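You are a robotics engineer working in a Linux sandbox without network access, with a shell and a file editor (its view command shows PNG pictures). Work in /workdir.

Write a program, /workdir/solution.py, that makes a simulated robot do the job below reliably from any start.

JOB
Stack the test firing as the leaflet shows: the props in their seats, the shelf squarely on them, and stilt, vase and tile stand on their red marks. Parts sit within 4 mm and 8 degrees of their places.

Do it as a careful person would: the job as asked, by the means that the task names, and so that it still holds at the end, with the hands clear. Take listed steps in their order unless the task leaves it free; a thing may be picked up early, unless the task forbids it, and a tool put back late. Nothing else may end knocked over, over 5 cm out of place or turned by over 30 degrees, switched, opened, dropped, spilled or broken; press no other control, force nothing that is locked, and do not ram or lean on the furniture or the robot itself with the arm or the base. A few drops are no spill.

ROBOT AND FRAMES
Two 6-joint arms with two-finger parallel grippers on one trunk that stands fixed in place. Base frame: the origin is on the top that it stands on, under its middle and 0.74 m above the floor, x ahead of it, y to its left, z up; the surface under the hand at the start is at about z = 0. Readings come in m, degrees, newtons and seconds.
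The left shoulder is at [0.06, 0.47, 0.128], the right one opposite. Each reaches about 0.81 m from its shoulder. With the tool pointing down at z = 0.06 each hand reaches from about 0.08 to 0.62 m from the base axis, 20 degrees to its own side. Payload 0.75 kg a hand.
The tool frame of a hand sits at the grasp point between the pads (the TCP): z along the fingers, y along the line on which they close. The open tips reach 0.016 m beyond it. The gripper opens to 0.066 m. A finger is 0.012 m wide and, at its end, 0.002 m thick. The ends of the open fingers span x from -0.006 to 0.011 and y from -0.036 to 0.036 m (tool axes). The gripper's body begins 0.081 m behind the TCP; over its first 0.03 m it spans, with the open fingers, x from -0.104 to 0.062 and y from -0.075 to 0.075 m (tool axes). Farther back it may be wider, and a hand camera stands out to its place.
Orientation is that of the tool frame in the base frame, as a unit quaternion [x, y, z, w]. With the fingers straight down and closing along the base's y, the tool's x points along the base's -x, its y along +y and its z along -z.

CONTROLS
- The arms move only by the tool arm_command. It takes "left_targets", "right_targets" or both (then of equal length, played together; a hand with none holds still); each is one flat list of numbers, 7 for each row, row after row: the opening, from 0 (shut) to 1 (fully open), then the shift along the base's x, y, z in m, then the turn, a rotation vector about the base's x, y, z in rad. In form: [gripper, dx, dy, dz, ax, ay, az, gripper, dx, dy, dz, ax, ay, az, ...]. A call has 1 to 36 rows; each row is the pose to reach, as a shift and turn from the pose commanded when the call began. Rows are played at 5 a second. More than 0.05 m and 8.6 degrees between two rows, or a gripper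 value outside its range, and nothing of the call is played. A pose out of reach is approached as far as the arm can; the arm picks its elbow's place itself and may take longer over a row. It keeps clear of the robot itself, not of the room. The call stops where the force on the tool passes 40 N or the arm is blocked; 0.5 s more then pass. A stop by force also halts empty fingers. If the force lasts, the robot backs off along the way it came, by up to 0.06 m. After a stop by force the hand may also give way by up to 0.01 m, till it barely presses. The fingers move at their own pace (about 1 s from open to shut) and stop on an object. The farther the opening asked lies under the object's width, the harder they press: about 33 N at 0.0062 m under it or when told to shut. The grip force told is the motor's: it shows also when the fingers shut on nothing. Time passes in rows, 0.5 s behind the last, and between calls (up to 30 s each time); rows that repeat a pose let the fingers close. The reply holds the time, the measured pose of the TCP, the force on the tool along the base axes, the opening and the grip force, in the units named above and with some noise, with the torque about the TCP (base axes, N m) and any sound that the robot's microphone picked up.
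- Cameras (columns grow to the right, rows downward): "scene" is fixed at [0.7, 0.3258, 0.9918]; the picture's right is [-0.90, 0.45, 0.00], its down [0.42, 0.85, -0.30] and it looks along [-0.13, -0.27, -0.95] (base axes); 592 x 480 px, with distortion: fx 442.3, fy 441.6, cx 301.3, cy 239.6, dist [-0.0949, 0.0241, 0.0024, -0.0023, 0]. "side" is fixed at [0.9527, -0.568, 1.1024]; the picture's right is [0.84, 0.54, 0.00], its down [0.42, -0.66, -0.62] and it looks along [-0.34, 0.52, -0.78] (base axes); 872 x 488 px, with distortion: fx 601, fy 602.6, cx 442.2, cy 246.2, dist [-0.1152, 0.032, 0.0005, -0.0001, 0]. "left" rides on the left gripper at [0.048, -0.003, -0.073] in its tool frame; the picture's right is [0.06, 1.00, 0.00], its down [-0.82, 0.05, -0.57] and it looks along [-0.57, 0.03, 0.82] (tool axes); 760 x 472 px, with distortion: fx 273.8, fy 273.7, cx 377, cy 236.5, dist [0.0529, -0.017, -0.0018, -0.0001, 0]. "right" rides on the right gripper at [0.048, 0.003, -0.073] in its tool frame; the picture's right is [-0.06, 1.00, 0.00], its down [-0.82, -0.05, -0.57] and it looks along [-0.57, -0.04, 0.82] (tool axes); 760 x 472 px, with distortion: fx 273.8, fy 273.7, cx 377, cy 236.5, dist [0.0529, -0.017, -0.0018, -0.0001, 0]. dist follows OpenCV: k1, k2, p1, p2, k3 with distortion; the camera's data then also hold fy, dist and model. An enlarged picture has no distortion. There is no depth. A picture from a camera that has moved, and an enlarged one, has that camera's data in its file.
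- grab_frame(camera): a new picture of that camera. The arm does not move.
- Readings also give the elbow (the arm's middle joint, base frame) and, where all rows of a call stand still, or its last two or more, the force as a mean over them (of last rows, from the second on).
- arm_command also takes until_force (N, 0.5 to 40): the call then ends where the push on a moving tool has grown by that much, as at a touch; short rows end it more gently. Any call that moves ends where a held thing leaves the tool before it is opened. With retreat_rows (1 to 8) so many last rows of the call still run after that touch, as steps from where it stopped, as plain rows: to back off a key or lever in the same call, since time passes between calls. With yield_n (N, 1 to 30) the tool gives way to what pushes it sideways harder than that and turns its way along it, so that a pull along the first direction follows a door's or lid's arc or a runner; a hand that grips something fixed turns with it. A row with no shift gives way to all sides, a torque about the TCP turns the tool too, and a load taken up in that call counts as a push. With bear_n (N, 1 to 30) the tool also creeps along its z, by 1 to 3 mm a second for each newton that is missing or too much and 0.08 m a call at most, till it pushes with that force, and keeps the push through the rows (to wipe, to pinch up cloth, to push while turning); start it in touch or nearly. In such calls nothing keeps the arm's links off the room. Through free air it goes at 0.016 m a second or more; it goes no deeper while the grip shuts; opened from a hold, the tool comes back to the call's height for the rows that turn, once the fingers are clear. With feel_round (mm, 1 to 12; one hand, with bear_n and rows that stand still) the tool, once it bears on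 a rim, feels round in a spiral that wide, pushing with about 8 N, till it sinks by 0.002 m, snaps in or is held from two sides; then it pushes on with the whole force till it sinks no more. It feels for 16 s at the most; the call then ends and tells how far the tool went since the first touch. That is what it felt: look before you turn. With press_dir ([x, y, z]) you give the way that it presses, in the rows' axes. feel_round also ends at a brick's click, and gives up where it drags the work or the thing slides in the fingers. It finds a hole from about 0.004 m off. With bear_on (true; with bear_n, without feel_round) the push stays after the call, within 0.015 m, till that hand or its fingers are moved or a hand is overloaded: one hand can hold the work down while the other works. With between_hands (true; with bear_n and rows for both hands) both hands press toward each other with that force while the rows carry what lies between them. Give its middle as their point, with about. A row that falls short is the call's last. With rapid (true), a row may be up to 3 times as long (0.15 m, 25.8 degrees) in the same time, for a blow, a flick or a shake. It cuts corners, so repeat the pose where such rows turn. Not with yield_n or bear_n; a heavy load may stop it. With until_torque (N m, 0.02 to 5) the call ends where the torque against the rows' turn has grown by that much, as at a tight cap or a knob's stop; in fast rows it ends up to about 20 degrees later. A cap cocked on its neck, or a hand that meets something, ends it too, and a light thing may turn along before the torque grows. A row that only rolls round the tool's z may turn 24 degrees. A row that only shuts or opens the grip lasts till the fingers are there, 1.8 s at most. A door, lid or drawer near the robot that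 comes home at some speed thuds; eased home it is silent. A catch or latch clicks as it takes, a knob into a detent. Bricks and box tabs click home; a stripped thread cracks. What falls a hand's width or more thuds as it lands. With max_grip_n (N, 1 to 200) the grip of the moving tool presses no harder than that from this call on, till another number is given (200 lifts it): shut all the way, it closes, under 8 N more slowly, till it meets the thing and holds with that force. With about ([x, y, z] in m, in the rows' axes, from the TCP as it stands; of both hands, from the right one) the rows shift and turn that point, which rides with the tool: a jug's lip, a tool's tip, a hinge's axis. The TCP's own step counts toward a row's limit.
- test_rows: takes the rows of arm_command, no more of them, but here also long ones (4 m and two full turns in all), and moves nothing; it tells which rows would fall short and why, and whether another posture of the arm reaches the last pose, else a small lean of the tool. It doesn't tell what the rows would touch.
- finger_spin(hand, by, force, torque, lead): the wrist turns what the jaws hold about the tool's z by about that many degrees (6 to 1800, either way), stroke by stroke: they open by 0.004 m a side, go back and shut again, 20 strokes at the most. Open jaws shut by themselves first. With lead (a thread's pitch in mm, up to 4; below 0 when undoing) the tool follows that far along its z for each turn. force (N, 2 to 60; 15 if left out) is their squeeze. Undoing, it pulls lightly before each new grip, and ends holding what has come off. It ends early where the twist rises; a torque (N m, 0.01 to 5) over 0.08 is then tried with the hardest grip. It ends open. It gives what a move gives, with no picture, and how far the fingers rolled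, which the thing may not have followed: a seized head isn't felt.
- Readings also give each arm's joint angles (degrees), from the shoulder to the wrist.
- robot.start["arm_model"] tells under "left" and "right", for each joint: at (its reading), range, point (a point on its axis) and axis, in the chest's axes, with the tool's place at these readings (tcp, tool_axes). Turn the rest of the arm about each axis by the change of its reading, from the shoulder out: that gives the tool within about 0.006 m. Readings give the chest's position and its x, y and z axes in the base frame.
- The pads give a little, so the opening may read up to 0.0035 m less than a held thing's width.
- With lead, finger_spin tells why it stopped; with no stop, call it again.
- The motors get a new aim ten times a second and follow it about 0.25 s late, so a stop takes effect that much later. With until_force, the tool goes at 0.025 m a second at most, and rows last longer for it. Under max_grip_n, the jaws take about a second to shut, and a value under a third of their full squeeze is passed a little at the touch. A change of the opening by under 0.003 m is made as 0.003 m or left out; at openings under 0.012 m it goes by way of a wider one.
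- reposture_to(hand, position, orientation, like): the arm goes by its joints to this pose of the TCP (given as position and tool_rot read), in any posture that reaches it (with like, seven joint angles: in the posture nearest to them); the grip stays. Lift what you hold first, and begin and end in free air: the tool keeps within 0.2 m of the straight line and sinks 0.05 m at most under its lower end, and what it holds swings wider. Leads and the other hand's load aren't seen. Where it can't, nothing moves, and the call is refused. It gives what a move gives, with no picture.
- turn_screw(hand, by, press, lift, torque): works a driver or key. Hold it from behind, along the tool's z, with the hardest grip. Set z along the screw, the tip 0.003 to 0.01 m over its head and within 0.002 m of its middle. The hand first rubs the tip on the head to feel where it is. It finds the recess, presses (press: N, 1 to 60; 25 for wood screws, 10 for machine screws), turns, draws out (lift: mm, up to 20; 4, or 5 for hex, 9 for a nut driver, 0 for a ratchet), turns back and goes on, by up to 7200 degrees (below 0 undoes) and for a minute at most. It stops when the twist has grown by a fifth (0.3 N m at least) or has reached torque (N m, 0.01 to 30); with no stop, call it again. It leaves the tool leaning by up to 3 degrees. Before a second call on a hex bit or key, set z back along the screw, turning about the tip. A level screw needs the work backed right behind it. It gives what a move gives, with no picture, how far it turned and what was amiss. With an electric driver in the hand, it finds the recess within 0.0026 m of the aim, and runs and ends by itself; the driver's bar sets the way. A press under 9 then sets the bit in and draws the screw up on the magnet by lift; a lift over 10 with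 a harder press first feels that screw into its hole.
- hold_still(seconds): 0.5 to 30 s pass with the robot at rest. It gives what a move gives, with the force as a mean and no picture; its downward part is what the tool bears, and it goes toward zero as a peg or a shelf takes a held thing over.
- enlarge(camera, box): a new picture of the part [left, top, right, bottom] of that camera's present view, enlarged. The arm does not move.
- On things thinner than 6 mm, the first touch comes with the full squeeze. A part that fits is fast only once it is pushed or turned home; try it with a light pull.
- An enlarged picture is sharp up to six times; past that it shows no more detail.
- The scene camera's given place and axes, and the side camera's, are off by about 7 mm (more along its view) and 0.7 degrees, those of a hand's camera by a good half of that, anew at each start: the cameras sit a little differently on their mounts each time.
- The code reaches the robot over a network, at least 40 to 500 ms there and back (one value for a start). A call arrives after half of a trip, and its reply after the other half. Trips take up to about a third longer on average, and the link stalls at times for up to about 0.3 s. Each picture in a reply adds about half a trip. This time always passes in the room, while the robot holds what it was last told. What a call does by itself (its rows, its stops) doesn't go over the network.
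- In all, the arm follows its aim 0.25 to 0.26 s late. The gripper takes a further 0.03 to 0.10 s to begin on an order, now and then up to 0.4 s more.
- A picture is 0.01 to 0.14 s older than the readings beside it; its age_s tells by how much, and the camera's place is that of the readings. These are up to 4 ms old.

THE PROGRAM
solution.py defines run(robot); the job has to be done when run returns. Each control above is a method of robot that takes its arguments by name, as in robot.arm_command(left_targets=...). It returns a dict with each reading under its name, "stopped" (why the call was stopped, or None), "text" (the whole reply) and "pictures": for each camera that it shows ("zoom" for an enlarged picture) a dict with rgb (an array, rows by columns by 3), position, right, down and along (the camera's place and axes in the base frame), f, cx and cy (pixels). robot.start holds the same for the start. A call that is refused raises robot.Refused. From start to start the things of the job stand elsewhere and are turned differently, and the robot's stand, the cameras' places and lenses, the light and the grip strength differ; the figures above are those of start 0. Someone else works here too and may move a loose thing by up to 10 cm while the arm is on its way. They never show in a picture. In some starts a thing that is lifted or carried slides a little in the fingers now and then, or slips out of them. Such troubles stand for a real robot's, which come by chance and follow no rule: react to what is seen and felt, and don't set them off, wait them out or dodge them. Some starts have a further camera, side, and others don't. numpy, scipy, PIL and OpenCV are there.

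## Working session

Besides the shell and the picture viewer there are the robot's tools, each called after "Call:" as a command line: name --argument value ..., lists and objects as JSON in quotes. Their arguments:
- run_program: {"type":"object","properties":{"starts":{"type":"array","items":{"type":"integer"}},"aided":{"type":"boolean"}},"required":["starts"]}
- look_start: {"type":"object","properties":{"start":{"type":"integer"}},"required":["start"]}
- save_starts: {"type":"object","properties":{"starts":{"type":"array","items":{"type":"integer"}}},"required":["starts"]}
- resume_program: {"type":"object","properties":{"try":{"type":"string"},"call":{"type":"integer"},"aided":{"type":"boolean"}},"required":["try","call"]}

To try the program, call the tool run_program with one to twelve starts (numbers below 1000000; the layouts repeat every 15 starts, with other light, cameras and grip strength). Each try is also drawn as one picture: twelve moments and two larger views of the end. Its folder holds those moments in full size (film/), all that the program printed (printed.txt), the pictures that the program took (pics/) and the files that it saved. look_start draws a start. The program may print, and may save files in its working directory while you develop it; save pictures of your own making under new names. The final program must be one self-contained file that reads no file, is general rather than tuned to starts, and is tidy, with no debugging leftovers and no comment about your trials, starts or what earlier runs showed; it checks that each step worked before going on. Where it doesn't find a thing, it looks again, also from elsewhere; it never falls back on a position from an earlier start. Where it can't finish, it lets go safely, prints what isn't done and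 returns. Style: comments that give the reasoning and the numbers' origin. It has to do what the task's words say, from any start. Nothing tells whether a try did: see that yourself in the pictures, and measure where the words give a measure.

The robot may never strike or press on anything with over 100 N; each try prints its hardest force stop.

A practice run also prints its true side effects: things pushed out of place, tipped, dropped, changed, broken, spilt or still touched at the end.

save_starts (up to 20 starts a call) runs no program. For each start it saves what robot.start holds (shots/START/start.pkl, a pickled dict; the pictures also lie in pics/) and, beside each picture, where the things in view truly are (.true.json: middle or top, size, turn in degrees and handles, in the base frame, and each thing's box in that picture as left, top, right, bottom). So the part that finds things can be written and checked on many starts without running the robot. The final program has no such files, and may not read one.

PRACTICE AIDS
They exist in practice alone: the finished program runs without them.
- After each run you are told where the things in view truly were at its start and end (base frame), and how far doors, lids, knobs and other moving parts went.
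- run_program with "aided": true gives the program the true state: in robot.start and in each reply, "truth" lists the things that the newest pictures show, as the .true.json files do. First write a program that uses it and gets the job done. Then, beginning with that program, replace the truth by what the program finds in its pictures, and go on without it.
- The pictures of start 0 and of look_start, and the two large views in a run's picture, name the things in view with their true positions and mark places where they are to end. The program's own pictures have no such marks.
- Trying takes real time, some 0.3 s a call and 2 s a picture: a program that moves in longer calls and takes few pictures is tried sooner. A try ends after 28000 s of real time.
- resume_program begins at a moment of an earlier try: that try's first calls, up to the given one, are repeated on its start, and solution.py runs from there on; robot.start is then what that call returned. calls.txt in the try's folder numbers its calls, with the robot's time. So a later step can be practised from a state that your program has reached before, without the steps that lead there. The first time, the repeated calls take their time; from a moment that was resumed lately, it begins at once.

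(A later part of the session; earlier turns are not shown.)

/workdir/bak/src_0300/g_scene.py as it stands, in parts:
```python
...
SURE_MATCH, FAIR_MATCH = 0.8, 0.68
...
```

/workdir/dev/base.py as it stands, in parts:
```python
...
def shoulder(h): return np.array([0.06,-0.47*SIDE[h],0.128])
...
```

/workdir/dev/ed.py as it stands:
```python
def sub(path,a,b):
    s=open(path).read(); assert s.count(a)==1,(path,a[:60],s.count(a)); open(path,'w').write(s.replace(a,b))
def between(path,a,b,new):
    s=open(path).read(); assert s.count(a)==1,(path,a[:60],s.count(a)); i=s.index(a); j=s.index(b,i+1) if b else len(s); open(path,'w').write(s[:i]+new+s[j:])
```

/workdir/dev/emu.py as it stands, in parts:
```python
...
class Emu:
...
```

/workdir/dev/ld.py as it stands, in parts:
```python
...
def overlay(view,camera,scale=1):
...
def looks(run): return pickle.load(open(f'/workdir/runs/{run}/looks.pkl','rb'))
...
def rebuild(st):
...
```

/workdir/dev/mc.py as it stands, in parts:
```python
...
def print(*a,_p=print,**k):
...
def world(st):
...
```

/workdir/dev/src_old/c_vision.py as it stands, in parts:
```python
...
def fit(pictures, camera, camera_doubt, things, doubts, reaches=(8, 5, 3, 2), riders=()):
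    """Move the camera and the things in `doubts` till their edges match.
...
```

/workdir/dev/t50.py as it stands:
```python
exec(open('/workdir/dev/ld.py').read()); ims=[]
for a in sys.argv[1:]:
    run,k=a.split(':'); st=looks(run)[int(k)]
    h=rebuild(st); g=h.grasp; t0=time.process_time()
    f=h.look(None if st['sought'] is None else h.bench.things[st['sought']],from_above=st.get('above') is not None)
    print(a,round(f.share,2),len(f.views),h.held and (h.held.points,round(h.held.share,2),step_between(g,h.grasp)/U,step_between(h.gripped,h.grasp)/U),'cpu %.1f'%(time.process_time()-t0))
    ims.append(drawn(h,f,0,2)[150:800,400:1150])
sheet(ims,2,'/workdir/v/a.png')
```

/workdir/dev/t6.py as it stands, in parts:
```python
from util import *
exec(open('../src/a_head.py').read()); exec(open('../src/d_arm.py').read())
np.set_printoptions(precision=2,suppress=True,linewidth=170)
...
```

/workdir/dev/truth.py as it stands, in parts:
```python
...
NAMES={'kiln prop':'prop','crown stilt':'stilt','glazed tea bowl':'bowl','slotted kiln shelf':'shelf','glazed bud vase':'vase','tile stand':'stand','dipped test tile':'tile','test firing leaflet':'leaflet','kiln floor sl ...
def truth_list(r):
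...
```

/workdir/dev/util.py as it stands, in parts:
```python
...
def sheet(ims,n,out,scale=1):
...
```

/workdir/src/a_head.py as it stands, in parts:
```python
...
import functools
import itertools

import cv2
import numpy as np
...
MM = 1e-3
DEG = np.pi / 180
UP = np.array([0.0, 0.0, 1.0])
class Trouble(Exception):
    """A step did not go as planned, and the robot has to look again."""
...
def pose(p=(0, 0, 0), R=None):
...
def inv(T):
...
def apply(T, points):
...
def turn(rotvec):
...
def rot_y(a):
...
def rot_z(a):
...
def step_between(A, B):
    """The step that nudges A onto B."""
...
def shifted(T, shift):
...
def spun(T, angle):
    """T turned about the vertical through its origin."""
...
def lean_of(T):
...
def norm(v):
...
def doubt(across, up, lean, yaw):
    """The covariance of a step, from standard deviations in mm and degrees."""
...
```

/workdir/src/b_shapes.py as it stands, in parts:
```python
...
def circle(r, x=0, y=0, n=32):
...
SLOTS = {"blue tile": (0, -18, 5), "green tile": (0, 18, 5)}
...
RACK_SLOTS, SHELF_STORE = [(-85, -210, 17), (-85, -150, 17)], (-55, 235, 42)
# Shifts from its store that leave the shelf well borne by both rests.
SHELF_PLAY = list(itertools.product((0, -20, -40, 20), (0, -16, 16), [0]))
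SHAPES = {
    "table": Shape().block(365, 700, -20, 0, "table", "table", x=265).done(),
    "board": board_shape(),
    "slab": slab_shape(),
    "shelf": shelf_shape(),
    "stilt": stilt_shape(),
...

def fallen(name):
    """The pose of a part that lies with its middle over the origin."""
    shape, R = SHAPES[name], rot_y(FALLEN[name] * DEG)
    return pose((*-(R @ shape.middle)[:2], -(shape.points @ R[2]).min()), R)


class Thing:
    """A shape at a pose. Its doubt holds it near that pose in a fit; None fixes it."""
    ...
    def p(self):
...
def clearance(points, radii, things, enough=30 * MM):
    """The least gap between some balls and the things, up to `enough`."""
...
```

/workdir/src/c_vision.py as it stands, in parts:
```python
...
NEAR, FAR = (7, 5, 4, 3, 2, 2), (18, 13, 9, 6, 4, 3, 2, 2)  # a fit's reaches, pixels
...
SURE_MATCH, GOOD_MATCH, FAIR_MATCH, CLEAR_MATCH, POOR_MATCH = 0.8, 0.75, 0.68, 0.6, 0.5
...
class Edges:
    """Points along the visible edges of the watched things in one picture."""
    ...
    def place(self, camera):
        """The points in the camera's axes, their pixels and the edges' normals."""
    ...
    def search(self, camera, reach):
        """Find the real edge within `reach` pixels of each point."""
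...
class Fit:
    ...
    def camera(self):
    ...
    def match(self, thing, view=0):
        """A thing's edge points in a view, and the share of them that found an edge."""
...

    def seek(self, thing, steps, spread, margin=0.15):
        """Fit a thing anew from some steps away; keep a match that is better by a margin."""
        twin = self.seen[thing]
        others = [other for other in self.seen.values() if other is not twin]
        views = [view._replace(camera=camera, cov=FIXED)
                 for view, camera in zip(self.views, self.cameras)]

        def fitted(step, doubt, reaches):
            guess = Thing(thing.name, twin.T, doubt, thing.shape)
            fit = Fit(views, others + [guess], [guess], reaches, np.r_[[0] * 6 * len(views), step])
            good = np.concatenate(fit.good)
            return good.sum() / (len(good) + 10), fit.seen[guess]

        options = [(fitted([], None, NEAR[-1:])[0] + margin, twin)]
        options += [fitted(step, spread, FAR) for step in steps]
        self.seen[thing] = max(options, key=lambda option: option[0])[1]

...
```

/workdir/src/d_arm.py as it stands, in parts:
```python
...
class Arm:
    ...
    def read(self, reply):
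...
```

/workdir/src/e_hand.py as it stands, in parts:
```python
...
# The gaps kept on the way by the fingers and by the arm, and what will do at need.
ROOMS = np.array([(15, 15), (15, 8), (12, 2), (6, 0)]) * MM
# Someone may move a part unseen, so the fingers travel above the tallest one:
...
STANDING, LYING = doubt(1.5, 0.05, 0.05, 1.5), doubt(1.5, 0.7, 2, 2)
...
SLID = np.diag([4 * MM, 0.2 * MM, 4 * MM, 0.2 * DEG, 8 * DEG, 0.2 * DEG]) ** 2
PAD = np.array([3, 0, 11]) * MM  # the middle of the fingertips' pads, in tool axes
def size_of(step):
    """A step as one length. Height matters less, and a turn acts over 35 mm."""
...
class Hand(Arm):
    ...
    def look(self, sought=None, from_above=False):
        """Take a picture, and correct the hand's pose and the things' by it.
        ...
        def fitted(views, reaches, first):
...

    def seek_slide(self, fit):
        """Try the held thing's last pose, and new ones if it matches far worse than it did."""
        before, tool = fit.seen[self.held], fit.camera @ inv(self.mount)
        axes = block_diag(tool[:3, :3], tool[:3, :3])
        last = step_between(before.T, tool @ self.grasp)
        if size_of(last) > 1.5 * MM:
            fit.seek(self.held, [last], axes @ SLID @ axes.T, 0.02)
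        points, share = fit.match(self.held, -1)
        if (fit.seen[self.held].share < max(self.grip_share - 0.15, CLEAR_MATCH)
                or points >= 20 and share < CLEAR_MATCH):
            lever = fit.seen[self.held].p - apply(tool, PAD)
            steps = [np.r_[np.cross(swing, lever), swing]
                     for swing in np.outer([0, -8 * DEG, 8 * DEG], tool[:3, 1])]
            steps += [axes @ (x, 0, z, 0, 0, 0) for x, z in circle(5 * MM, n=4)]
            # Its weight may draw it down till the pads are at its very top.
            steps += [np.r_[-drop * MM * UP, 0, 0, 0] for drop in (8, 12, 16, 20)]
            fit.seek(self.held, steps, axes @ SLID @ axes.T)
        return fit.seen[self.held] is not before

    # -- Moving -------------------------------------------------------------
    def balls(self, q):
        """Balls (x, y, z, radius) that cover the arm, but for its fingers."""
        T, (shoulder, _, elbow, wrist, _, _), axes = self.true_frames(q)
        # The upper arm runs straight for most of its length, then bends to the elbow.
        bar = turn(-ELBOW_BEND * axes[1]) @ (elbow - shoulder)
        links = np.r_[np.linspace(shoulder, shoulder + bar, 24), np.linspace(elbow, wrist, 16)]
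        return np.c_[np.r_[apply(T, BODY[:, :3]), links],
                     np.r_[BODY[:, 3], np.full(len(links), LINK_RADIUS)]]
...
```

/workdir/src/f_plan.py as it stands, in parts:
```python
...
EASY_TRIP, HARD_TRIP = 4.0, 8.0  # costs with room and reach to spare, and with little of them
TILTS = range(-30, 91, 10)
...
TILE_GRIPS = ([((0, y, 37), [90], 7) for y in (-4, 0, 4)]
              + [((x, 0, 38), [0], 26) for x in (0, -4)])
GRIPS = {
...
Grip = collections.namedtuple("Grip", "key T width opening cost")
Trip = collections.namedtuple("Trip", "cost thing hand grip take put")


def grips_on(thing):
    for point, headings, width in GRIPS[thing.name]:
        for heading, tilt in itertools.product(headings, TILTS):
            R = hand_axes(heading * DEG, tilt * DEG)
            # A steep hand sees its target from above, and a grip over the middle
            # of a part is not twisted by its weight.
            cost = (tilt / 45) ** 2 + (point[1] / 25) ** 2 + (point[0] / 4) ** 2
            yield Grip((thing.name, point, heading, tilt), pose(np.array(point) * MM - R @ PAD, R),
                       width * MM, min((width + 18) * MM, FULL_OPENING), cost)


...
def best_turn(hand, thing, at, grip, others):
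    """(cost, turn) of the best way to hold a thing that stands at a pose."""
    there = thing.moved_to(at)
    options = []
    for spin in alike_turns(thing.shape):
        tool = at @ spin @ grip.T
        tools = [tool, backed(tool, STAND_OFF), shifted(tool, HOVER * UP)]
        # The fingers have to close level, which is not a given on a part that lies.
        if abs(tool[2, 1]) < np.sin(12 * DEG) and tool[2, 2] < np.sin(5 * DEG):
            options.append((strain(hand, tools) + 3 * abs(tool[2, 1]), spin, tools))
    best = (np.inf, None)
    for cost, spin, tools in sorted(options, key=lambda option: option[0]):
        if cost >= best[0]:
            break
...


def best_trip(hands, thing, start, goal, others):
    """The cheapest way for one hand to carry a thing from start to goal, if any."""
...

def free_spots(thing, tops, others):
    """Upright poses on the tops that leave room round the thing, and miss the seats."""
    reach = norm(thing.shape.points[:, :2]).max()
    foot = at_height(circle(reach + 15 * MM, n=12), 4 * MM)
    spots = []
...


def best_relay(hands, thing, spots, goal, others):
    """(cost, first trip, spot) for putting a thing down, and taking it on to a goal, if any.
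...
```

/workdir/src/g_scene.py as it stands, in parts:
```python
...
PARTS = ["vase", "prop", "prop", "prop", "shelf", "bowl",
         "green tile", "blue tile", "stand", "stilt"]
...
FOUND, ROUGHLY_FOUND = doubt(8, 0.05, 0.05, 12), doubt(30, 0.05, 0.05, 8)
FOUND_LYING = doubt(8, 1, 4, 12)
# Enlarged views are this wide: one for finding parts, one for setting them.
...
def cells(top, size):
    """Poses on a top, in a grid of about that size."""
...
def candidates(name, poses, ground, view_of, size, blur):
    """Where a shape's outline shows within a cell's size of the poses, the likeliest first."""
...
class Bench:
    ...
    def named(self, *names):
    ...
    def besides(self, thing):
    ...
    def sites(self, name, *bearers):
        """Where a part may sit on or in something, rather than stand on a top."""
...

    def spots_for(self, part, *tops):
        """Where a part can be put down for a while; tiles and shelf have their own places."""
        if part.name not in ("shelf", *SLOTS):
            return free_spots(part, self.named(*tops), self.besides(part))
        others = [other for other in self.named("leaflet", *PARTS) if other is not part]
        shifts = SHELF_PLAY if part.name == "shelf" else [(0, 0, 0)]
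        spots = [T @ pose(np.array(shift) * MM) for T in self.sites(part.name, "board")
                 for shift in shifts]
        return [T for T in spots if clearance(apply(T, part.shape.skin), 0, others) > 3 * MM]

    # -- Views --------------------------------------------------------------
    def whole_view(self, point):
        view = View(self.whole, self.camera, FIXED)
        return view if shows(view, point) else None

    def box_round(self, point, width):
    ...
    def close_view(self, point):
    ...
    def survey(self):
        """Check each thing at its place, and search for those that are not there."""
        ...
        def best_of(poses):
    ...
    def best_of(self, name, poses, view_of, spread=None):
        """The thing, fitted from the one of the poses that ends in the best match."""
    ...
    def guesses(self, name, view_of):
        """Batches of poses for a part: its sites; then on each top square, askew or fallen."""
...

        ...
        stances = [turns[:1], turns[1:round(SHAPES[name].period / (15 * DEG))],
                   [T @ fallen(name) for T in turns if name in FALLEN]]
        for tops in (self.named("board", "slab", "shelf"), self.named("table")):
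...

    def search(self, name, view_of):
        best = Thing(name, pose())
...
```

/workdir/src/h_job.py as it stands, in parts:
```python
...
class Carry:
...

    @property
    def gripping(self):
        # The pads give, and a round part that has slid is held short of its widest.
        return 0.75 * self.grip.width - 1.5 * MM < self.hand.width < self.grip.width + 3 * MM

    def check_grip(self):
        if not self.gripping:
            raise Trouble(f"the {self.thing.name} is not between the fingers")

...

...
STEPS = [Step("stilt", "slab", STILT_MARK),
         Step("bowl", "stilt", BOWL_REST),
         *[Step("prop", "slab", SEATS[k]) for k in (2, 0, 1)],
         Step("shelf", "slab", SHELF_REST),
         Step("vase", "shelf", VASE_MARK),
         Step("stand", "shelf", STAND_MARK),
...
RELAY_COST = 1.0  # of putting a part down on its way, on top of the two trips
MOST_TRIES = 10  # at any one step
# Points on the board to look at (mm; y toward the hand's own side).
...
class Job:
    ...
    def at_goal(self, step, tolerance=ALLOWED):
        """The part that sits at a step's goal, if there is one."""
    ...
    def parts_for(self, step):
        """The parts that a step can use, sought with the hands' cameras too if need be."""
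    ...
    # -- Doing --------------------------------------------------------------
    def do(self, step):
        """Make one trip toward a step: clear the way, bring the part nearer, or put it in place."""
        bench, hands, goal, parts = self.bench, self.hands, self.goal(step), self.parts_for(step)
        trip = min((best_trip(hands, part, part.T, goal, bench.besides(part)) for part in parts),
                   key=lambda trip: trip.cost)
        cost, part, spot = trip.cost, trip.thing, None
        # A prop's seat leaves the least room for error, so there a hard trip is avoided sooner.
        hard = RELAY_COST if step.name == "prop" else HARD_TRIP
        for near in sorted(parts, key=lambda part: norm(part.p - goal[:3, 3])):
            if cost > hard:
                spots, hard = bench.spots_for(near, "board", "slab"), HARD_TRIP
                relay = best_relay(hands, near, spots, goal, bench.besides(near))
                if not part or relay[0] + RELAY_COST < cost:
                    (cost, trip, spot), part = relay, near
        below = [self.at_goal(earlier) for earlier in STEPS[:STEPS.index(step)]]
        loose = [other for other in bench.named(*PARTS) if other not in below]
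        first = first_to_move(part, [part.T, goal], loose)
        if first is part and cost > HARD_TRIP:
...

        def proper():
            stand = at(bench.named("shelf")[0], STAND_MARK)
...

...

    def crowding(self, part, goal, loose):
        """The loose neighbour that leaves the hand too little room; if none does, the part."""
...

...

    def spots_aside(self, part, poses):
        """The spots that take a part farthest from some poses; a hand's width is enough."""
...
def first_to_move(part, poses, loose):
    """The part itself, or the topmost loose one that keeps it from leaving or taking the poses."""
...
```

View /workdir/v/a.png

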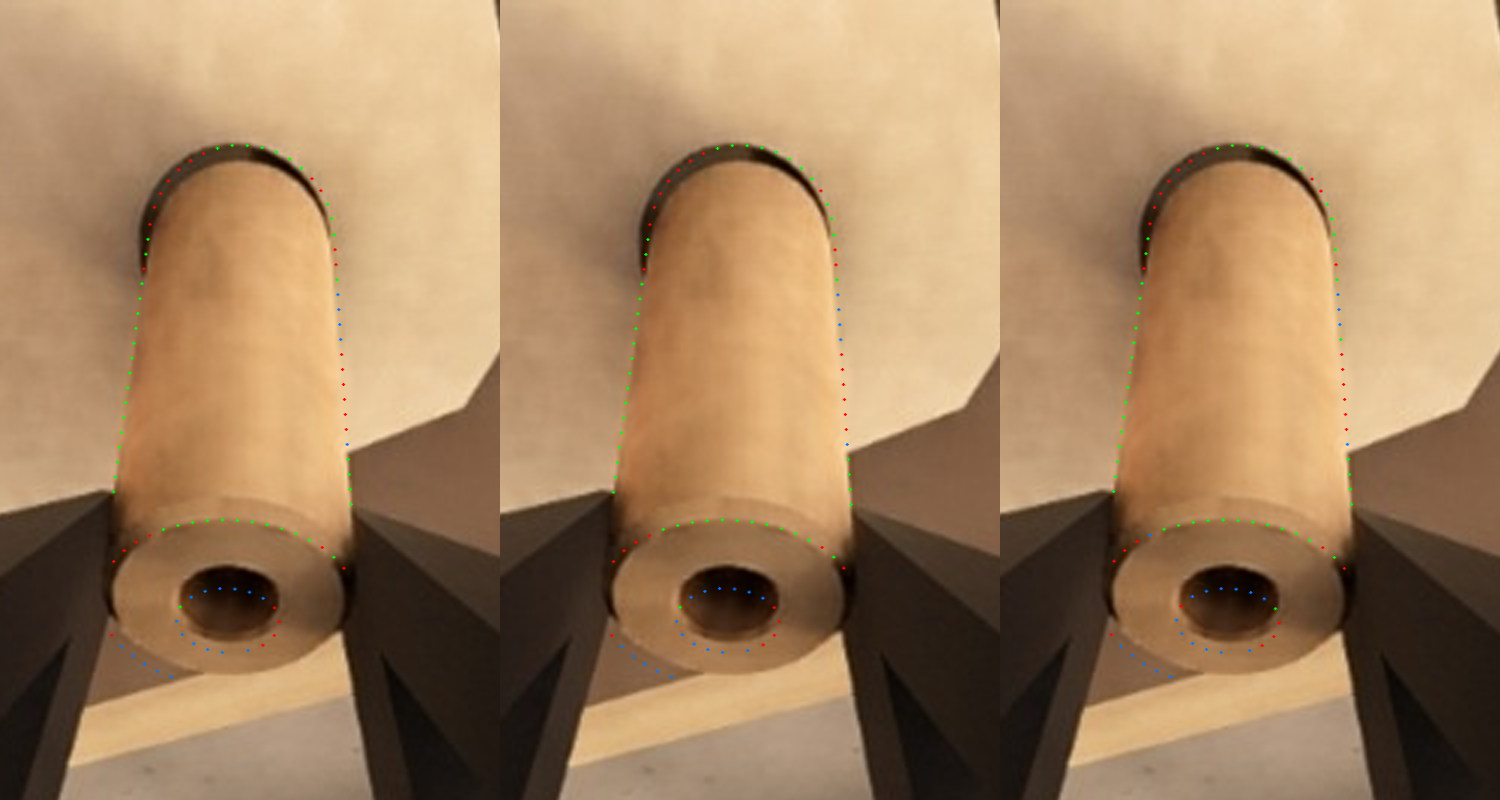

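```bash
cd /workdir; export OMP_NUM_THREADS=1; python3 - <<'E'
import sys; sys.path.insert(0,'dev')
from ed import *
sub('src/c_vision.py','def seek(self, thing, steps, spread, margin=0.15):','def seek(self, thing, steps, spread, margin=0.15, reaches=FAR):')
sub('src/c_vision.py','options += [fitted(step, spread, FAR) for step in steps]','options += [fitted(step, spread, reaches) for step in steps]')
between('src/e_hand.py','    def seek_slide(self, fit):','    # -- Moving','''    def seek_slide(self, fit):
        """Try the held thing's last pose, and new ones if it matches far worse than it did."""
        held, tool = self.held, fit.camera @ inv(self.mount)
        before, axes = fit.seen[held], block_diag(tool[:3, :3], tool[:3, :3])
        spread, last = axes @ SLID @ axes.T, step_between(before.T, tool @ self.grasp)

        def poor():
            points, share = fit.match(held, -1)
            return (fit.seen[held].share < max(self.grip_share - 0.15, CLEAR_MATCH)
                    or points >= 20 and share < CLEAR_MATCH)

        if size_of(last) > 1.5 * MM:
            fit.seek(held, [last], spread, 0.02, NEAR)
        if poor():  # its weight may draw it down till the pads are at its very top
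            drops = np.outer(np.arange(3, 22, 3) * MM, np.r_[-UP, 0, 0, 0])
            fit.seek(held, drops, spread, reaches=NEAR)
        if poor():
            lever = fit.seen[held].p - apply(tool, PAD)
            steps = [np.r_[np.cross(swing, lever), swing]
                     for swing in np.outer([0, -8 * DEG, 8 * DEG], tool[:3, 1])]
            steps += [axes @ (x, 0, z, 0, 0, 0) for x, z in circle(5 * MM, n=4)]
            fit.seek(held, steps, spread)
        return fit.seen[held] is not before

''')
E
python3 dev/t50.py 037_start40:35 037_start40:36 037_start40:37 037_start40:40 037_start51:70; grep -l " DG " runs/03[3-7]_*/trace.txt | while read f; do grep -H " DG " $f | python3 -c "
import sys,re,numpy as np
for l in sys.stdin:
    m=re.search(r'DG \[(.*?)\]',l); v=np.array(m.group(1).split(),float)
    if np.linalg.norm(v[:3])>3.5 or np.linalg.norm(v[3:])>5: print(l.split('/')[1]+':'+re.search(r'look#(\d+)',l).group(1),v)
"; done
```

```text
037_start40:35 0.87 1 (98, np.float64(0.69), array([ 6.56,  0.09, 14.64, -0.16,  1.12,  0.06]), array([ 6.56,  0.09, 14.64, -0.16,  1.12,  0.06])) cpu 1.4
037_start40:36 0.91 1 (110, np.float64(0.76), array([ 9.5 , -0.32, 13.98,  0.13,  5.17, -0.06]), array([ 9.5 , -0.32, 13.98,  0.13,  5.17, -0.06])) cpu 3.0
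037_start40:37 0.86 2 (110, np.float64(0.53), array([10.06, -0.15, 13.45,  0.01,  5.53, -0.01]), array([10.06, -0.15, 13.45,  0.01,  5.53, -0.01])) cpu 3.1
037_start40:40 0.88 1 (109, np.float64(0.75), array([ 9.88, -0.25, 13.85,  0.08,  5.63, -0.03]), array([ 9.88, -0.25, 13.85,  0.08,  5.63, -0.03])) cpu 3.1
037_start51:70 0.92 2 (71, np.float64(0.79), array([-3.85, -0.35, -2.87,  0.3 , -4.48,  0.2 ]), array([-3.42, -0.5 , -2.51,  0.11, -5.38,  0.07])) cpu 1.9
033_start29:66 [-1.1  0.   5.8 -0.2  0.1 -0.2]
034_start38:161 [ 0.2 -0.4 -0.6  4.2  2.9 -1.2]
035_start16:97 [-4.5 -0.2  0.  -0.  -0.3 -0.1]
035_start16:98 [ 4.   0.2  1.3 -0.1 -0.2 -0.2]
036_start5:62 [ 0.4 -0.3 12.2  0.4  0.3  0. ]
037_start45:49 [ 3.1 -0.2 -1.9 -0.2  7.2  0.1]
037_start51:70 [-3.9 -0.4 -2.8  0.3 -4.5  0.2]
```

```bash
cd /workdir; export OMP_NUM_THREADS=1; cat > dev/t52.py <<'E'
exec(open('/workdir/dev/ld.py').read()); import re
for d in sorted(glob.glob('/workdir/runs/'+sys.argv[1]+'_start*')):
    run=d.split('/')[-1]; L=None
    for l in open(d+'/trace.txt'):
        m=re.search(r'look#(\d+).*?\| ([a-z ]+) (\d+) (\S+) e (\[.*?\]).* off ',l)
        if m and (float(m.group(4))<0.68 or ' DG ' in l):
            L=L or looks(run); st=L[int(m.group(1))]; h=rebuild(st); g=h.grasp
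            try: f=h.look(None,from_above=st.get('above') is not None)
            except Trouble as t: print(run,m.group(1),t); continue
            s=[t for t in truth_list({'truth':st['truth']}) if NAMES[t['name']]==h.held.name.split()[-1]] if 0 else None
            nxt=L[int(m.group(1))+1]['grasp']
            dd=step_between(nxt,h.grasp)/U
            print(run,m.group(1),m.group(2),m.group(3),m.group(4),m.group(5),'now',round(h.held.share,2),dd.round(1) if np.abs(dd).max()>0.7 else '')
E
python3 dev/t52.py 037 | grep -v "start40 [34]" | cut -c1-150 | awk '/\] now.*\[/{print} END{print NR" looks"}'
```

```text
037_start40 85 vase 161 0.60 [ 0.6  0.6 -0.6] now 0.62 [-0.2 -0.1 -0.3 -0.  -0.8 -0. ]
037_start45 49 prop 105 0.80 [ 0.1 -0.  -0.5] now 0.82 [-0.6 -0.2  0.3  0.5 -3.5 -0.4]
037_start53 83 stand 54 0.63 [ 0.5 -0.8  0.7] now 0.8 [ 1.6  0.4 -0.3 -0.4  2.3  0.1]
68 looks
```

```bash
cd /workdir; cat dev/mc.py dev/mc.sh; cat dev/emu.py
```

```text
# symbolic runs: one part is moved or laid down at random, and the job is planned to its end
exec(open('/workdir/dev/ld.py').read())
LF=pickle.load(open('/workdir/dev/leaflets.pkl','rb'))
def leaflet(cx,cy,yaw): return Thing('leaflet',pose((cx,cy,0),rot_z(yaw*DEG))@pose((0.0965,0,0),LEAFLET_SLANT))
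class R:
    start=_start
    class Refused(Exception): pass
def follow(s,legs,free=True):
    ends=np.array([leg[-1] for leg in legs])
    if np.maximum(JOINT_LOW-ends,ends-JOINT_HIGH).max()>6*DEG: raise Trouble('cannot reach')
    s.told=s.forward(ends[-1])
Arm.follow=follow; Arm.press=lambda s,by:None; Arm.settle_aim=lambda s:None; Arm.sink_till_touch=lambda s:None
CUR=[None]
def setf(s,w): s.width=w if w>0 else CUR[0].grip.width-1*MM
Arm.set_fingers=setf; Hand.find_mount=lambda s:None; Bench.survey=lambda s:None; Job.look_round=lambda s,h,x:None
def look(s,*a,**k):
    for t in s.bench.things: t.points,t.share=100,1.
Hand.look=look
def td(c,goal,depth): c.hand.slide(c.over(goal,0))
Carry.touch_down=td
_r=Carry.run; LOG=[]
def r(c,*a):
    CUR[0]=c; LOG.append(f"{c.thing.name[:5]}{c.hand.name[0].upper()}{np.degrees(np.arctan2(-c.grip.T[2,0],-c.grip.T[2,2])):.0f}:{c.trip.cost:.0f}"); _r(c,*a)
Carry.run=r
def print(*a,_p=print,**k):
    if a and str(a[0]).startswith(('Looking','Not done')): LOG.append('!'+a[0].replace('Looking again, since ','')[:44]) if not a[0].startswith('Not') else None
    else: _p(*a,**k,flush=True)
MOST_TRIES=5
def world(st):
    W=true_world(-0.1*(st==10))+[leaflet(*LF[st])]; W[0].T=pose(); return W
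def free(t,T,W,gap=2*MM):
    sk=apply(T,t.shape.skin); sk=sk[sk[:,2]>T[2,3]-0.03]; sk=sk[sk[:,2]>0.0145+0.03*(T[2,3]>0.04)]
    m=apply(inv(W[1].T)@T,t.shape.middle)
    return abs(m[0])<0.125 and abs(m[1])<0.325 and clearance(sk,0,[x for x in W if x is not t])>gap
def upto(job,n):
    W=job.bench.things; props=job.bench.named('prop')[::-1]
    for s in STEPS[:n]: (props.pop(0) if s.name=='prop' else job.bench.named(s.name)[0]).T=job.goal(s)
def case(seed,mode,names):
    rng=np.random.default_rng(seed); st=int(rng.integers(15)); job=Job(R); W=job.bench.things=world(st); job.unprepared=[]
    for h in job.hands: h.told=h.forward(h.home)
    ks=[k for k,s in enumerate(STEPS) if s.name in names]; k=ks[rng.integers(len(ks))]; upto(job,k)
    t=[p for p in job.bench.named(STEPS[k].name) if p not in [job.at_goal(s) for s in STEPS]][-1]; p0=t.p.copy(); goal=job.goal(STEPS[k])
    while True:
        if mode=='move':
            a=rng.uniform(0,2*np.pi); d=rng.uniform(0.03,0.1); T=pose((p0[0]+d*np.cos(a),p0[1]+d*np.sin(a),0.012),rot_z(rng.uniform(-.5,.5)))
        else:
            xy=p0[:2]+(goal[:2,3]-p0[:2])*rng.uniform(0,0.7)+rng.normal(0,0.03,2)
            T=pose((*xy,0.012),rot_z(rng.uniform(0,2*np.pi)))@(fallen(t.name) if mode=='fall' else pose())
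        if free(t,T,W): break
    t.T=T; m0=t.middle; LOG.clear(); t0=time.process_time()
    stop=k+1
    global STEPS_ALL
    sl=job.steps_left
    if not os.environ.get('FULL'): job.steps_left=lambda:[s for s in sl() if STEPS.index(s)<stop]
    job.run(); left=job.steps_left()
    out=[x for i,x in enumerate(LOG) if i==0 or x!=LOG[i-1]]
    print('FAIL' if left else 'ok  ',seed,'L%d'%st,t.name,(apply(inv(W[1].T),m0)[:2]/MM).round(),round(np.degrees(np.arctan2(*(T[1::-1,2] if mode=='fall' else T[1::-1,0])))),' '.join(out),'%.0fs'%(time.process_time()-t0))
    return job
if __name__=='__main__' and len(sys.argv)>3:
    a,b=map(int,sys.argv[3].split('-'))
    for seed in range(a,b): case(seed,sys.argv[1],sys.argv[2].replace('_',' ').split(','))
#!/bin/bash
# mc.sh mode names from n : two processes; prints failures and a count
export OMP_NUM_THREADS=1; cd /workdir; h=$(( $3 + $4/2 )); e=$(( $3 + $4 ))
timeout ${TO:-540} python dev/mc.py $1 $2 $3-$h > /tmp/mc_a.txt 2>&1 & timeout ${TO:-540} python dev/mc.py $1 $2 $h-$e > /tmp/mc_b.txt 2>&1; wait
cat /tmp/mc_a.txt /tmp/mc_b.txt > /tmp/mc.txt; echo "$1 $2: ok $(grep -c ^ok /tmp/mc.txt) of $(wc -l < /tmp/mc.txt)"; grep -E "${SHOW:-^[^o]|!}" /tmp/mc.txt | cut -c1-200
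# a robot that replays one recorded survey: enlarge is emulated from the recorded zooms
class Emu:
    start=_start
    def __init__(s,rec): s.set(rec); s.n=0
    def set(s,rec):
        s.pic=dec(rec['pic']) if rec['pic']['rgb'].ndim<3 else rec['pic']; s.zooms=[dec(z) for z in rec['zooms']]
    def grab_frame(s,camera): return {'pictures':{camera:s.pic}}
    def enlarge(s,camera,box):
        s.n+=1; P=Picture(s.pic); l,t,r,b=box; assert 0<=l<r<=592 and 0<=t<b<=480,box
        c=P.rays(np.array([[l,(t+b)/2],[r,(t+b)/2],[(l+r)/2,t],[(l+r)/2,b]],float))
        f=592/(c[1,0]-c[0,0]); cx=-c[0,0]*f; cy=-c[2,1]*f; H=int((c[3,1]-c[2,1])*f)
        u,v=np.meshgrid(np.arange(592),np.arange(H)); R=np.dstack([(u-cx)/f,(v-cy)/f,np.ones_like(u)])
        im=cv2.remap(s.pic['rgb'],P.pixels(R).astype(np.float32),None,cv2.INTER_CUBIC,borderMode=cv2.BORDER_REPLICATE)
        for z in s.zooms:
            px=(R[...,:2]*z['f']+(z['cx'],z['cy'])).astype(np.float32); ok=((px>1)&(px<np.array(z['rgb'].shape[1::-1])-2)).all(-1)
            im[ok]=cv2.remap(z['rgb'],px,None,cv2.INTER_CUBIC)[ok]
        return {'pictures':{'zoom':dict(rgb=im,f=f,cx=cx,cy=cy,**{k:s.pic[k] for k in('position','right','down','along')})}}
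def compare(b,truth,ref):
    "errors of the loose things against the truth, in the frame of the true slab"
    M=ref@inv(b.named('slab')[0].T); out=[]
    for t in b.watched:
        if t.name in('board','slab'): continue
        T=M@t.T; ts=[x for x in truth if NAMES[x['name']]==t.name.split()[-1]]
        if not ts: continue
        if t.name=='leaflet':
            x=ts[0]; T0=pose((*x['centre'][:2],x['foot_top_z'][0]),rot_z((x['yaw']-90)*DEG))@pose((0.0965,0,0),LEAFLET_SLANT)
            out.append(f"leaf {(step_between(T0,T)/U)[[0,1,5]].round(1)}"); continue
        m=apply(T,t.shape.middle); x=min(ts,key=lambda x:norm(m-x['centre'])); d=norm(m-x['centre'])/MM
        y=wrap(yaw_of(T)-(x['yaw']-90)*DEG,t.shape.period or 1e-9)/DEG
        if d>1.5 or abs(y)>2.5: out.append(f"{t.name} {d:.1f}mm {y:.0f}deg")
    return ' | '.join(out)
```

```bash
cd /workdir; export OMP_NUM_THREADS=1; python3 - <<'E'
import sys; sys.path.insert(0,'dev')
from ed import *
sub('src/f_plan.py','''            cost = (tilt / 45) ** 2 + (point[1] / 25) ** 2 + (point[0] / 4) ** 2
''','''            cost = (tilt / 45) ** 2 + (point[1] / 25) ** 2 + (point[0] / 5) ** 2
            if thing.name == "prop":  # leaning back, the camera gets over it and loses its foot
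                cost += max(-10 - tilt, 0) / 15
''')
sub('src/f_plan.py','for x in (0, -4)])','for x in (0, -5.5)])')
sub('src/e_hand.py','ROOMS = np.array([(15, 15),','# The first allows for a load that has slid down.\nROOMS = np.array([(22, 15), (15, 15),')
E
cat > dev/t53.py <<'E'
exec(open('/workdir/dev/mc.py').read().split("if __name__")[0])
if os.environ.get('T'): TILTS=range(int(os.environ['T']),91,10)
job=Job(R); W=job.bench.things=world(3); b=job.bench
for name in sys.argv[1].replace('_',' ').split(','):
  t=b.named(name)[0]
  for xy in [(0.55,-0.02),(0.47,-0.2),(0.35,-0.2) if name=='vase' else (0.46,-0.05),(0.47,0.24)]:
    others=[o for o in W[:3]+W[-1:]]; row=[]
    for yaw in range(0,360,30):
        T=pose((*xy,0.012),rot_z(yaw*DEG))@fallen(name)
        tr=min([best_trip(job.hands,t,T,pose((*xy,0.012),rot_z(a*DEG)),others) for a in ((0,30,-30) if 'tile' in name else (0,))],key=lambda t:t.cost)
        row.append(f"{tr.cost:4.1f}{tr.hand.name[0]}{tr.grip.key[3]:<3}" if tr.hand else '   -    ')
    print(name[:5],xy,' '.join(row))
E
python3 dev/t53.py prop,vase,blue_tile > /tmp/a.txt & T=-60 python3 dev/t53.py prop,vase,blue_tile > /tmp/b.txt; wait; cat /tmp/a.txt; echo; cat /tmp/b.txt
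```

```text
prop (0.55, -0.02)    -        -        -        -        -        -      5.1r70     -      2.0r60   3.9r60     -        -    
prop (0.47, -0.2)  3.2r70   3.3r80   3.3r80   2.5r60   2.0r60   2.3r60   2.0r60   4.0r60   1.7r50   1.6r50   1.6r50   2.1r60 
prop (0.46, -0.05)    -        -        -        -        -        -      3.4r70   2.0r60   2.0r60   2.0r60   2.0r60   4.8r70 
prop (0.47, 0.24)  2.6l70   2.0l60   2.0l60     -      2.8l70   4.3l60     -        -      4.4l70   2.6l70   4.4l70   4.8l70 
vase (0.55, -0.02)    -        -        -        -        -        -        -      2.6r60   3.2r60     -        -        -    
vase (0.47, -0.2)  4.2r70     -      4.6r70   2.3r60   1.9r60   3.4r70   1.8r60   4.0r70   0.9r-30  0.6r-30  0.6r-30  1.9r60 
vase (0.35, -0.2)  1.8r60   1.8r60   2.0r60   3.4r70   1.8r60   5.2r70     -      2.4r60   2.3r60   0.6r-30  0.6r-30  1.8r60 
vase (0.47, 0.24)    -      4.7l60   3.5l60   3.1l60   3.5l60     -        -        -        -        -        -        -    
blue  (0.55, -0.02)    -        -        -        -        -        -        -        -      6.9r60     -        -        -    
blue  (0.47, -0.2)    -        -        -      5.0r60   4.9r60   5.4r60   4.5r60     -      4.5r60   4.5r60   4.5r60   4.6r60 
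blue  (0.46, -0.05)    -        -        -        -        -        -        -      4.7r60   4.5r60   4.5r60   4.5r60     -    
blue  (0.47, 0.24)    -      4.6l60   4.6l60     -        -        -        -        -        -        -        -        -    

prop (0.55, -0.02)    -        -        -        -        -      8.6l-50  5.1r70     -      2.0r60   3.1r-40    -        -    
prop (0.47, -0.2)  3.2r70   3.3r80   3.3r80   2.5r60   2.0r60   2.3r60   2.0r60   4.0r60   1.7r50   1.6r50   1.6r50   2.1r60 
prop (0.46, -0.05)    -        -        -        -        -        -      3.4r70   2.0r60   2.0r60   2.0r60   2.0r60   4.8r70 
prop (0.47, 0.24)  2.6l70   2.0l60   2.0l60     -      2.8l70   4.3l60     -        -      4.4l70   2.6l70   4.4l70   4.8l70 
vase (0.55, -0.02)    -        -        -        -        -        -        -      2.6r60   3.2r60   3.2r-40    -        -    
vase (0.47, -0.2)  4.2r70     -      4.6r70   2.3r60   0.8r-40  0.9r-40  0.8r-40  4.0r70   0.8r-40  0.6r-30  0.6r-30  1.9r-40
vase (0.35, -0.2)  1.7r-40  1.8r60   2.0r60   2.5r-40  0.8r-40  5.2r70     -      2.4r60   1.4r-40  0.6r-30  0.6r-30  0.8r-40
vase (0.47, 0.24)    -      4.7l60   3.2l-40  2.0l-40  1.7l-40    -      4.4l-40    -        -        -        -        -    
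blue  (0.55, -0.02)    -        -        -        -        -        -        -        -      6.9r60     -        -        -    
blue  (0.47, -0.2)    -        -        -      5.0r60   4.9r60   5.4r60   4.5r60     -      4.5r60   4.5r60   4.5r60   4.6r60 
blue  (0.46, -0.05)    -        -        -        -        -        -        -      4.7r60   4.5r60   4.5r60   4.5r60     -    
blue  (0.47, 0.24)    -      4.6l60   4.6l60     -        -        -        -        -        -        -        -        -    
```

```bash
cd /workdir; export OMP_NUM_THREADS=1; python3 - <<'E'
import sys; sys.path.insert(0,'dev')
from ed import *
sub('src/f_plan.py','''def free_spots(thing, tops, others):
    """Upright poses on the tops that leave room round the thing, and miss the seats."""
    reach = norm(thing.shape.points[:, :2]).max()
''','''def free_spots(reach, tops, others):
    """Poses on the tops that leave room round a thing of some reach, and miss the seats."""
''')
between('src/g_scene.py','    def spots_for(self, part, *tops):','    # -- Views','''    def spots_for(self, part, *tops):
        """Where a part can be put down for a while; tiles and shelf have their own places."""
        spots = []
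        if part.name in ("shelf", *SLOTS):
            others = [other for other in self.named("leaflet", *PARTS) if other is not part]
            shifts = SHELF_PLAY if part.name == "shelf" else [(0, 0, 0)]
            spots = [T for site in self.sites(part.name, "board") for shift in shifts
                     for T in [site @ pose(np.array(shift) * MM)]
                     if clearance(apply(T, part.shape.skin), 0, others) > 3 * MM]
            if not part.fallen:
                return spots
        reach = norm(part.shape.points[:, :2]).max()
        return spots + free_spots(reach, self.named(*tops), self.besides(part))

''')
sub('src/b_shapes.py','''    @property
    def upright(self):
        return lean_of(self.T) < 45 * DEG
''','''    @property
    def upright(self):
        return lean_of(self.T) < 3 * DEG

    @property
    def fallen(self):
        return lean_of(self.T) > 45 * DEG
''')
sub('src/b_shapes.py','def fallen(name):','def lying(name):')
sub('src/g_scene.py','T @ fallen(name) for','T @ lying(name) for')
between('src/h_job.py','    def do(self, step):','        def proper():','''    def do(self, step):
        """Make one trip toward a step: clear the way, bring the part nearer, or put it in place."""
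        bench, goal = self.bench, self.goal(step)
        cost, part, trip, spot = self.best_plan(step, goal)
        below = [self.at_goal(earlier) for earlier in STEPS[:STEPS.index(step)]]
        loose = [other for other in bench.named(*PARTS) if other not in below]
        first = first_to_move(part, [part.T, goal], loose)
        if first is part and cost > HARD_TRIP:
            first = self.crowding(part, goal, loose)
        if first is not part:
            cost, trip, spot = self.put_by(first, self.spots_aside(first, [part.T, goal]))
        if first.fallen and cost > HARD_TRIP:
            cost, trip, spot = min((cost, trip, spot), self.pick_up(first), key=cheapest)
        if cost == np.inf:
            raise Trouble(f"neither hand can move the {first.name} as needed")

''')
sub('src/h_job.py','    def crowding(self','''    def best_plan(self, step, goal):
        """(cost, part, trip, spot) of the easiest way to a goal; with no spot, it is one trip."""
        bench, hands, parts = self.bench, self.hands, self.parts_for(step)
        trip = min((best_trip(hands, part, part.T, goal, bench.besides(part)) for part in parts),
                   key=cheapest)
        cost, part, spot = trip.cost, trip.thing, None
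        # A prop's seat leaves the least room for error, so there a hard trip is avoided sooner.
        hard = RELAY_COST if step.name == "prop" else HARD_TRIP
        for near in sorted(parts, key=lambda part: (part.fallen, norm(part.p - goal[:3, 3]))):
            if cost > hard:
                spots, hard = bench.spots_for(near, "board", "slab"), HARD_TRIP
                relay = best_relay(hands, near, spots, goal, bench.besides(near))
                if not part or relay[0] + RELAY_COST < cost:
                    (cost, trip, spot), part = relay, near
        return cost, part, trip, spot

    def put_by(self, part, spots):
        return best_relay(self.hands, part, spots, None, self.bench.besides(part))

    def pick_up(self, part):
        """(cost, trip, spot) to stand a fallen part up. Failing that, it is laid where this
        is easiest: well within an arm's reach, with its top toward that arm's side."""
        plan = self.put_by(part, self.bench.spots_for(part, "board", "slab"))
        if plan[0] < np.inf:
            return plan
        spots = free_spots(part.shape.radius, self.bench.named("board"), self.bench.besides(part))
        return self.put_by(part, [spun(T, -hand.side * 90 * DEG) @ lying(part.name)
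                                  for T in spots for hand in self.hands
                                  if norm(T[:2, 3] - hand.shoulder[:2]) < EASY_REACH])

    def crowding(self''')
sub('src/h_job.py','MOST_TRIES = 10','EASY_REACH = 0.55  # from the shoulder, at which a hand can lean all ways\nMOST_TRIES = 10')
sub('src/f_plan.py','''def grips_on(thing):''','''cheapest = operator.itemgetter(0)  # plans and options begin with their cost


def grips_on(thing):''')
s=open('src/f_plan.py').read().replace('key=lambda option: option[0]','key=cheapest').replace('"cost thing hand grip take put")\n\n\ncheapest','"cost thing hand grip take put")\ncheapest'); open('src/f_plan.py','w').write(s)
sub('src/a_head.py','import itertools\n','import itertools\nimport operator\n')
E
sed -i 's/fallen(t.name)/lying(t.name)/' dev/mc.py; sed -i 's/@fallen(name)/@lying(name)/' dev/t53.py; grep -n "fallen\|upright" src/*.py | cut -c1-140; SHOW=. dev/mc.sh fall prop,vase,blue_tile,green_tile 0 40
```

```text
src/b_shapes.py:91:        """An upright box grown sideways by r; without the box, a cylinder."""
src/b_shapes.py:218:# The lean of the tall parts once they have fallen over. The vase lies on its shoulder.
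src/b_shapes.py:246:    def upright(self):
src/b_shapes.py:250:    def fallen(self):
src/g_scene.py:101:            if not part.fallen:
src/g_scene.py:216:                guess.doubt = FOUND if guess.upright else FOUND_LYING
src/g_scene.py:227:            self.things.append(Thing(part.name, part.T, STANDING if part.upright else LYING))
src/g_scene.py:231:        """Batches of poses for a part: its sites; then on each top square, askew or fallen."""
src/h_job.py:188:            thing.doubt = STANDING if thing.upright else LYING
src/h_job.py:265:            if part.upright and norm(part.p - goal[:3, 3]) < tolerance[0] and askew < tolerance[1]:
src/h_job.py:328:        if first.fallen and cost > HARD_TRIP:
src/h_job.py:351:        for near in sorted(parts, key=lambda part: (part.fallen, norm(part.p - goal[:3, 3]))):
src/h_job.py:363:        """(cost, trip, spot) to stand a fallen part up. Failing that, it is laid where this
fall prop,vase,blue_tile,green_tile: ok 14 of 20
ok   0 L12 vase [ -48. -232.] -67 vaseR60:3 3s
FAIL 1 L7 vase [ -51. -136.] 112 !neither hand can move the vase as needed. 117s
ok   2 L12 prop [  31. -258.] -144 propR30:0 2s
ok   3 L12 prop [  87. -149.] 34 propR-10:0 propL-10:0 7s
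FAIL 4 L10 blue tile [ -49. -131.] 126 !neither hand can move the blue tile as neede 131s
ok   5 L10 green tile [ -46. -189.] 5 greenR60:5 greenR40:1 12s
ok   6 L6 vase [ -47. -178.] 19 vaseR80:4 vaseR-30:1 24s
FAIL 7 L14 vase [-60. -72.] -73 !neither hand can move the vase as needed. 154s
ok   8 L10 prop [  49. -156.] 67 propR-10:0 2s
ok   20 L13 prop [  70. -148.] 147 propR30:0 2s
FAIL 21 L4 green tile [ -23. -147.] 80 !neither hand can move the green tile as need 137s
ok   22 L11 prop [  37. -281.] 165 propR80:4 18s
FAIL 23 L0 green tile [ -40. -177.] -125 !neither hand can move the green tile as need 130s
ok   24 L5 prop [  45. -153.] -71 propR30:0 2s
ok   25 L7 prop [ 108. -156.] 44 propR-10:0 propL-10:0 6s
ok   26 L12 prop [ 109. -210.] -67 propR50:4 11s
ok   27 L0 green tile [ -33. -192.] -25 greenR70:6 greenR60:5 greenR70:4 54s
FAIL 28 L9 blue tile [ -28. -167.] 64 !neither hand can move the blue tile as neede 116s
ok   29 L14 prop [  93. -169.] 8 propR-10:0 propL20:0 16s
ok   30 L1 prop [  54. -159.] -140 propR30:0 2s
```

```bash
cd /workdir; export OMP_NUM_THREADS=1; python3 - <<'E'
import sys; sys.path.insert(0,'dev')
from ed import *
sub('src/g_scene.py','FOUND_LYING = doubt(8, 1, 4, 12)','FOUND_LYING = doubt(8, 1, 6, 12)')
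between('src/g_scene.py','    def search(self, name, view_of):',None,'''    def tumbled(self, name, view_of):
        """Poses for a part that is jammed in its slot, leans on something or lies across it."""
        def landed(T):  # a picture tells the line of sight; it rests on what that first meets
            way = apply(T, shape.middle) - view_of(apply(T, shape.middle)).camera[:3, 3]
            poses = (shifted(T, way / norm(way) * far * MM) for far in range(-50, 50))
            return next((T for T in poses if clearance(apply(T, shape.skin), 0, self.things) < 0), T)

        shape, board = SHAPES[name], self.named("board")[0]
        slants = [rot_z(yaw * DEG) @ rot_y(lean * DEG) @ rot_z(spin * DEG)
                  for yaw in range(0, 360, 15) for lean in (15, 75, 90)
                  for spin in ((0, 90) if shape.period else (0,))]
        poses = [T @ pose(25 * MM * UP, R) @ pose(-shape.middle)
                 for T in cells(board, 0.1) for R in slants]
        found = candidates(name, poses, board, view_of, 0.1, 1.5 * MM)
        return ([T @ jam for T in self.sites(name) for jam in JAMS if name in SLOTS]
                + [landed(T) for T in found[:16] if view_of(apply(T, shape.middle))])

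    def search(self, name, view_of):
        best = Thing(name, pose())
        for poses in self.guesses(name, view_of):
            if name == "shelf":  # only its marks tell its ends apart
                poses = [spun(T, yaw) for T in poses for yaw in (0, np.pi)]
            best = max(best, self.best_of(name, poses, view_of), key=lambda part: part.share)
            if best.share >= SURE_MATCH:
                break
        if not self.admit(best, FAIR_MATCH) and name != "shelf":
            self.admit(self.best_of(name, self.tumbled(name, view_of), view_of), FAIR_MATCH)


''')
sub('src/b_shapes.py','''# Shifts from its store''','''# A tile that falls back askew has one corner on its slot's floor, and leans on the rim.
JAMS = [pose((0, 0, 3.5 * MM), turn((lean * DEG, 0, 0))) for lean in (-16, 16)]
# Shifts from its store''')
E
cat > dev/t54.py <<'E'
exec(open('/workdir/dev/ld.py').read()); exec(open('/workdir/dev/emu.py').read()); ims=[]
for a in sys.argv[1:]:
    run,k=a.split(':'); rec=pickle.load(open(f'/workdir/runs/{run}/scenes.pkl','rb'))[int(k)]
    b=Bench(Emu(rec)); b.camera=rec['camera']; b.things=[Thing(n,T.copy(),STANDING if n in PARTS else None) for n,T in rec['things']]
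    miss=b.missing; adm=b.admit; sh={}
    def admit(p,l): sh[p.name]=p.share; return adm(p,l)
    b.admit=admit
    t0=time.process_time(); b.survey(); M=pose((0.435,0.09,0.012))@inv(b.named('slab')[0].T)
    for n in miss:
        for t in b.named(n):
            print(a,n,round(sh[n],2),apply(M,t.middle)*1000,round(lean_of(t.T)/DEG),[(x['centre'],x['tilt']) for x in rec['truth'] if NAMES[x['name']]==n.split()[-1]])
            v=b.close_view(t.middle); e=Edges(v,b.camera,b.things,[t]); e.search(b.camera,3); ims.append(overlay(e,b.camera,2)[280:680,400:800])
    print('missing',b.missing,'cpu %.0f'%(time.process_time()-t0))
if ims: sheet(ims,4,'/workdir/v/a.png')
E
python3 dev/t54.py 036_start7:1 036_start5:1 036_start5:4 036_start2:7
```

```text
036_start7:1 green tile 0.69 [ 369.67 -125.94   42.09] 0 [([0.37, -0.06, 0.042], 0), ([0.37, -0.126, 0.045], 16)]
missing [] cpu 33
036_start5:1 green tile 0.81 [377.15 -89.58  58.98] 90 [([0.37, -0.06, 0.042], 0), ([0.37, -0.098, 0.039], 90)]
missing [] cpu 52
036_start5:4 green tile 0.92 [ 369.11 -106.74   37.96] 90 [([0.371, -0.06, 0.042], 0), ([0.369, -0.107, 0.039], 89)]
missing [] cpu 51
036_start2:7 bowl 0.98 [521.16 285.3   36.92] 16 [([0.521, 0.286, 0.035], 15)]
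missing [] cpu 25
```

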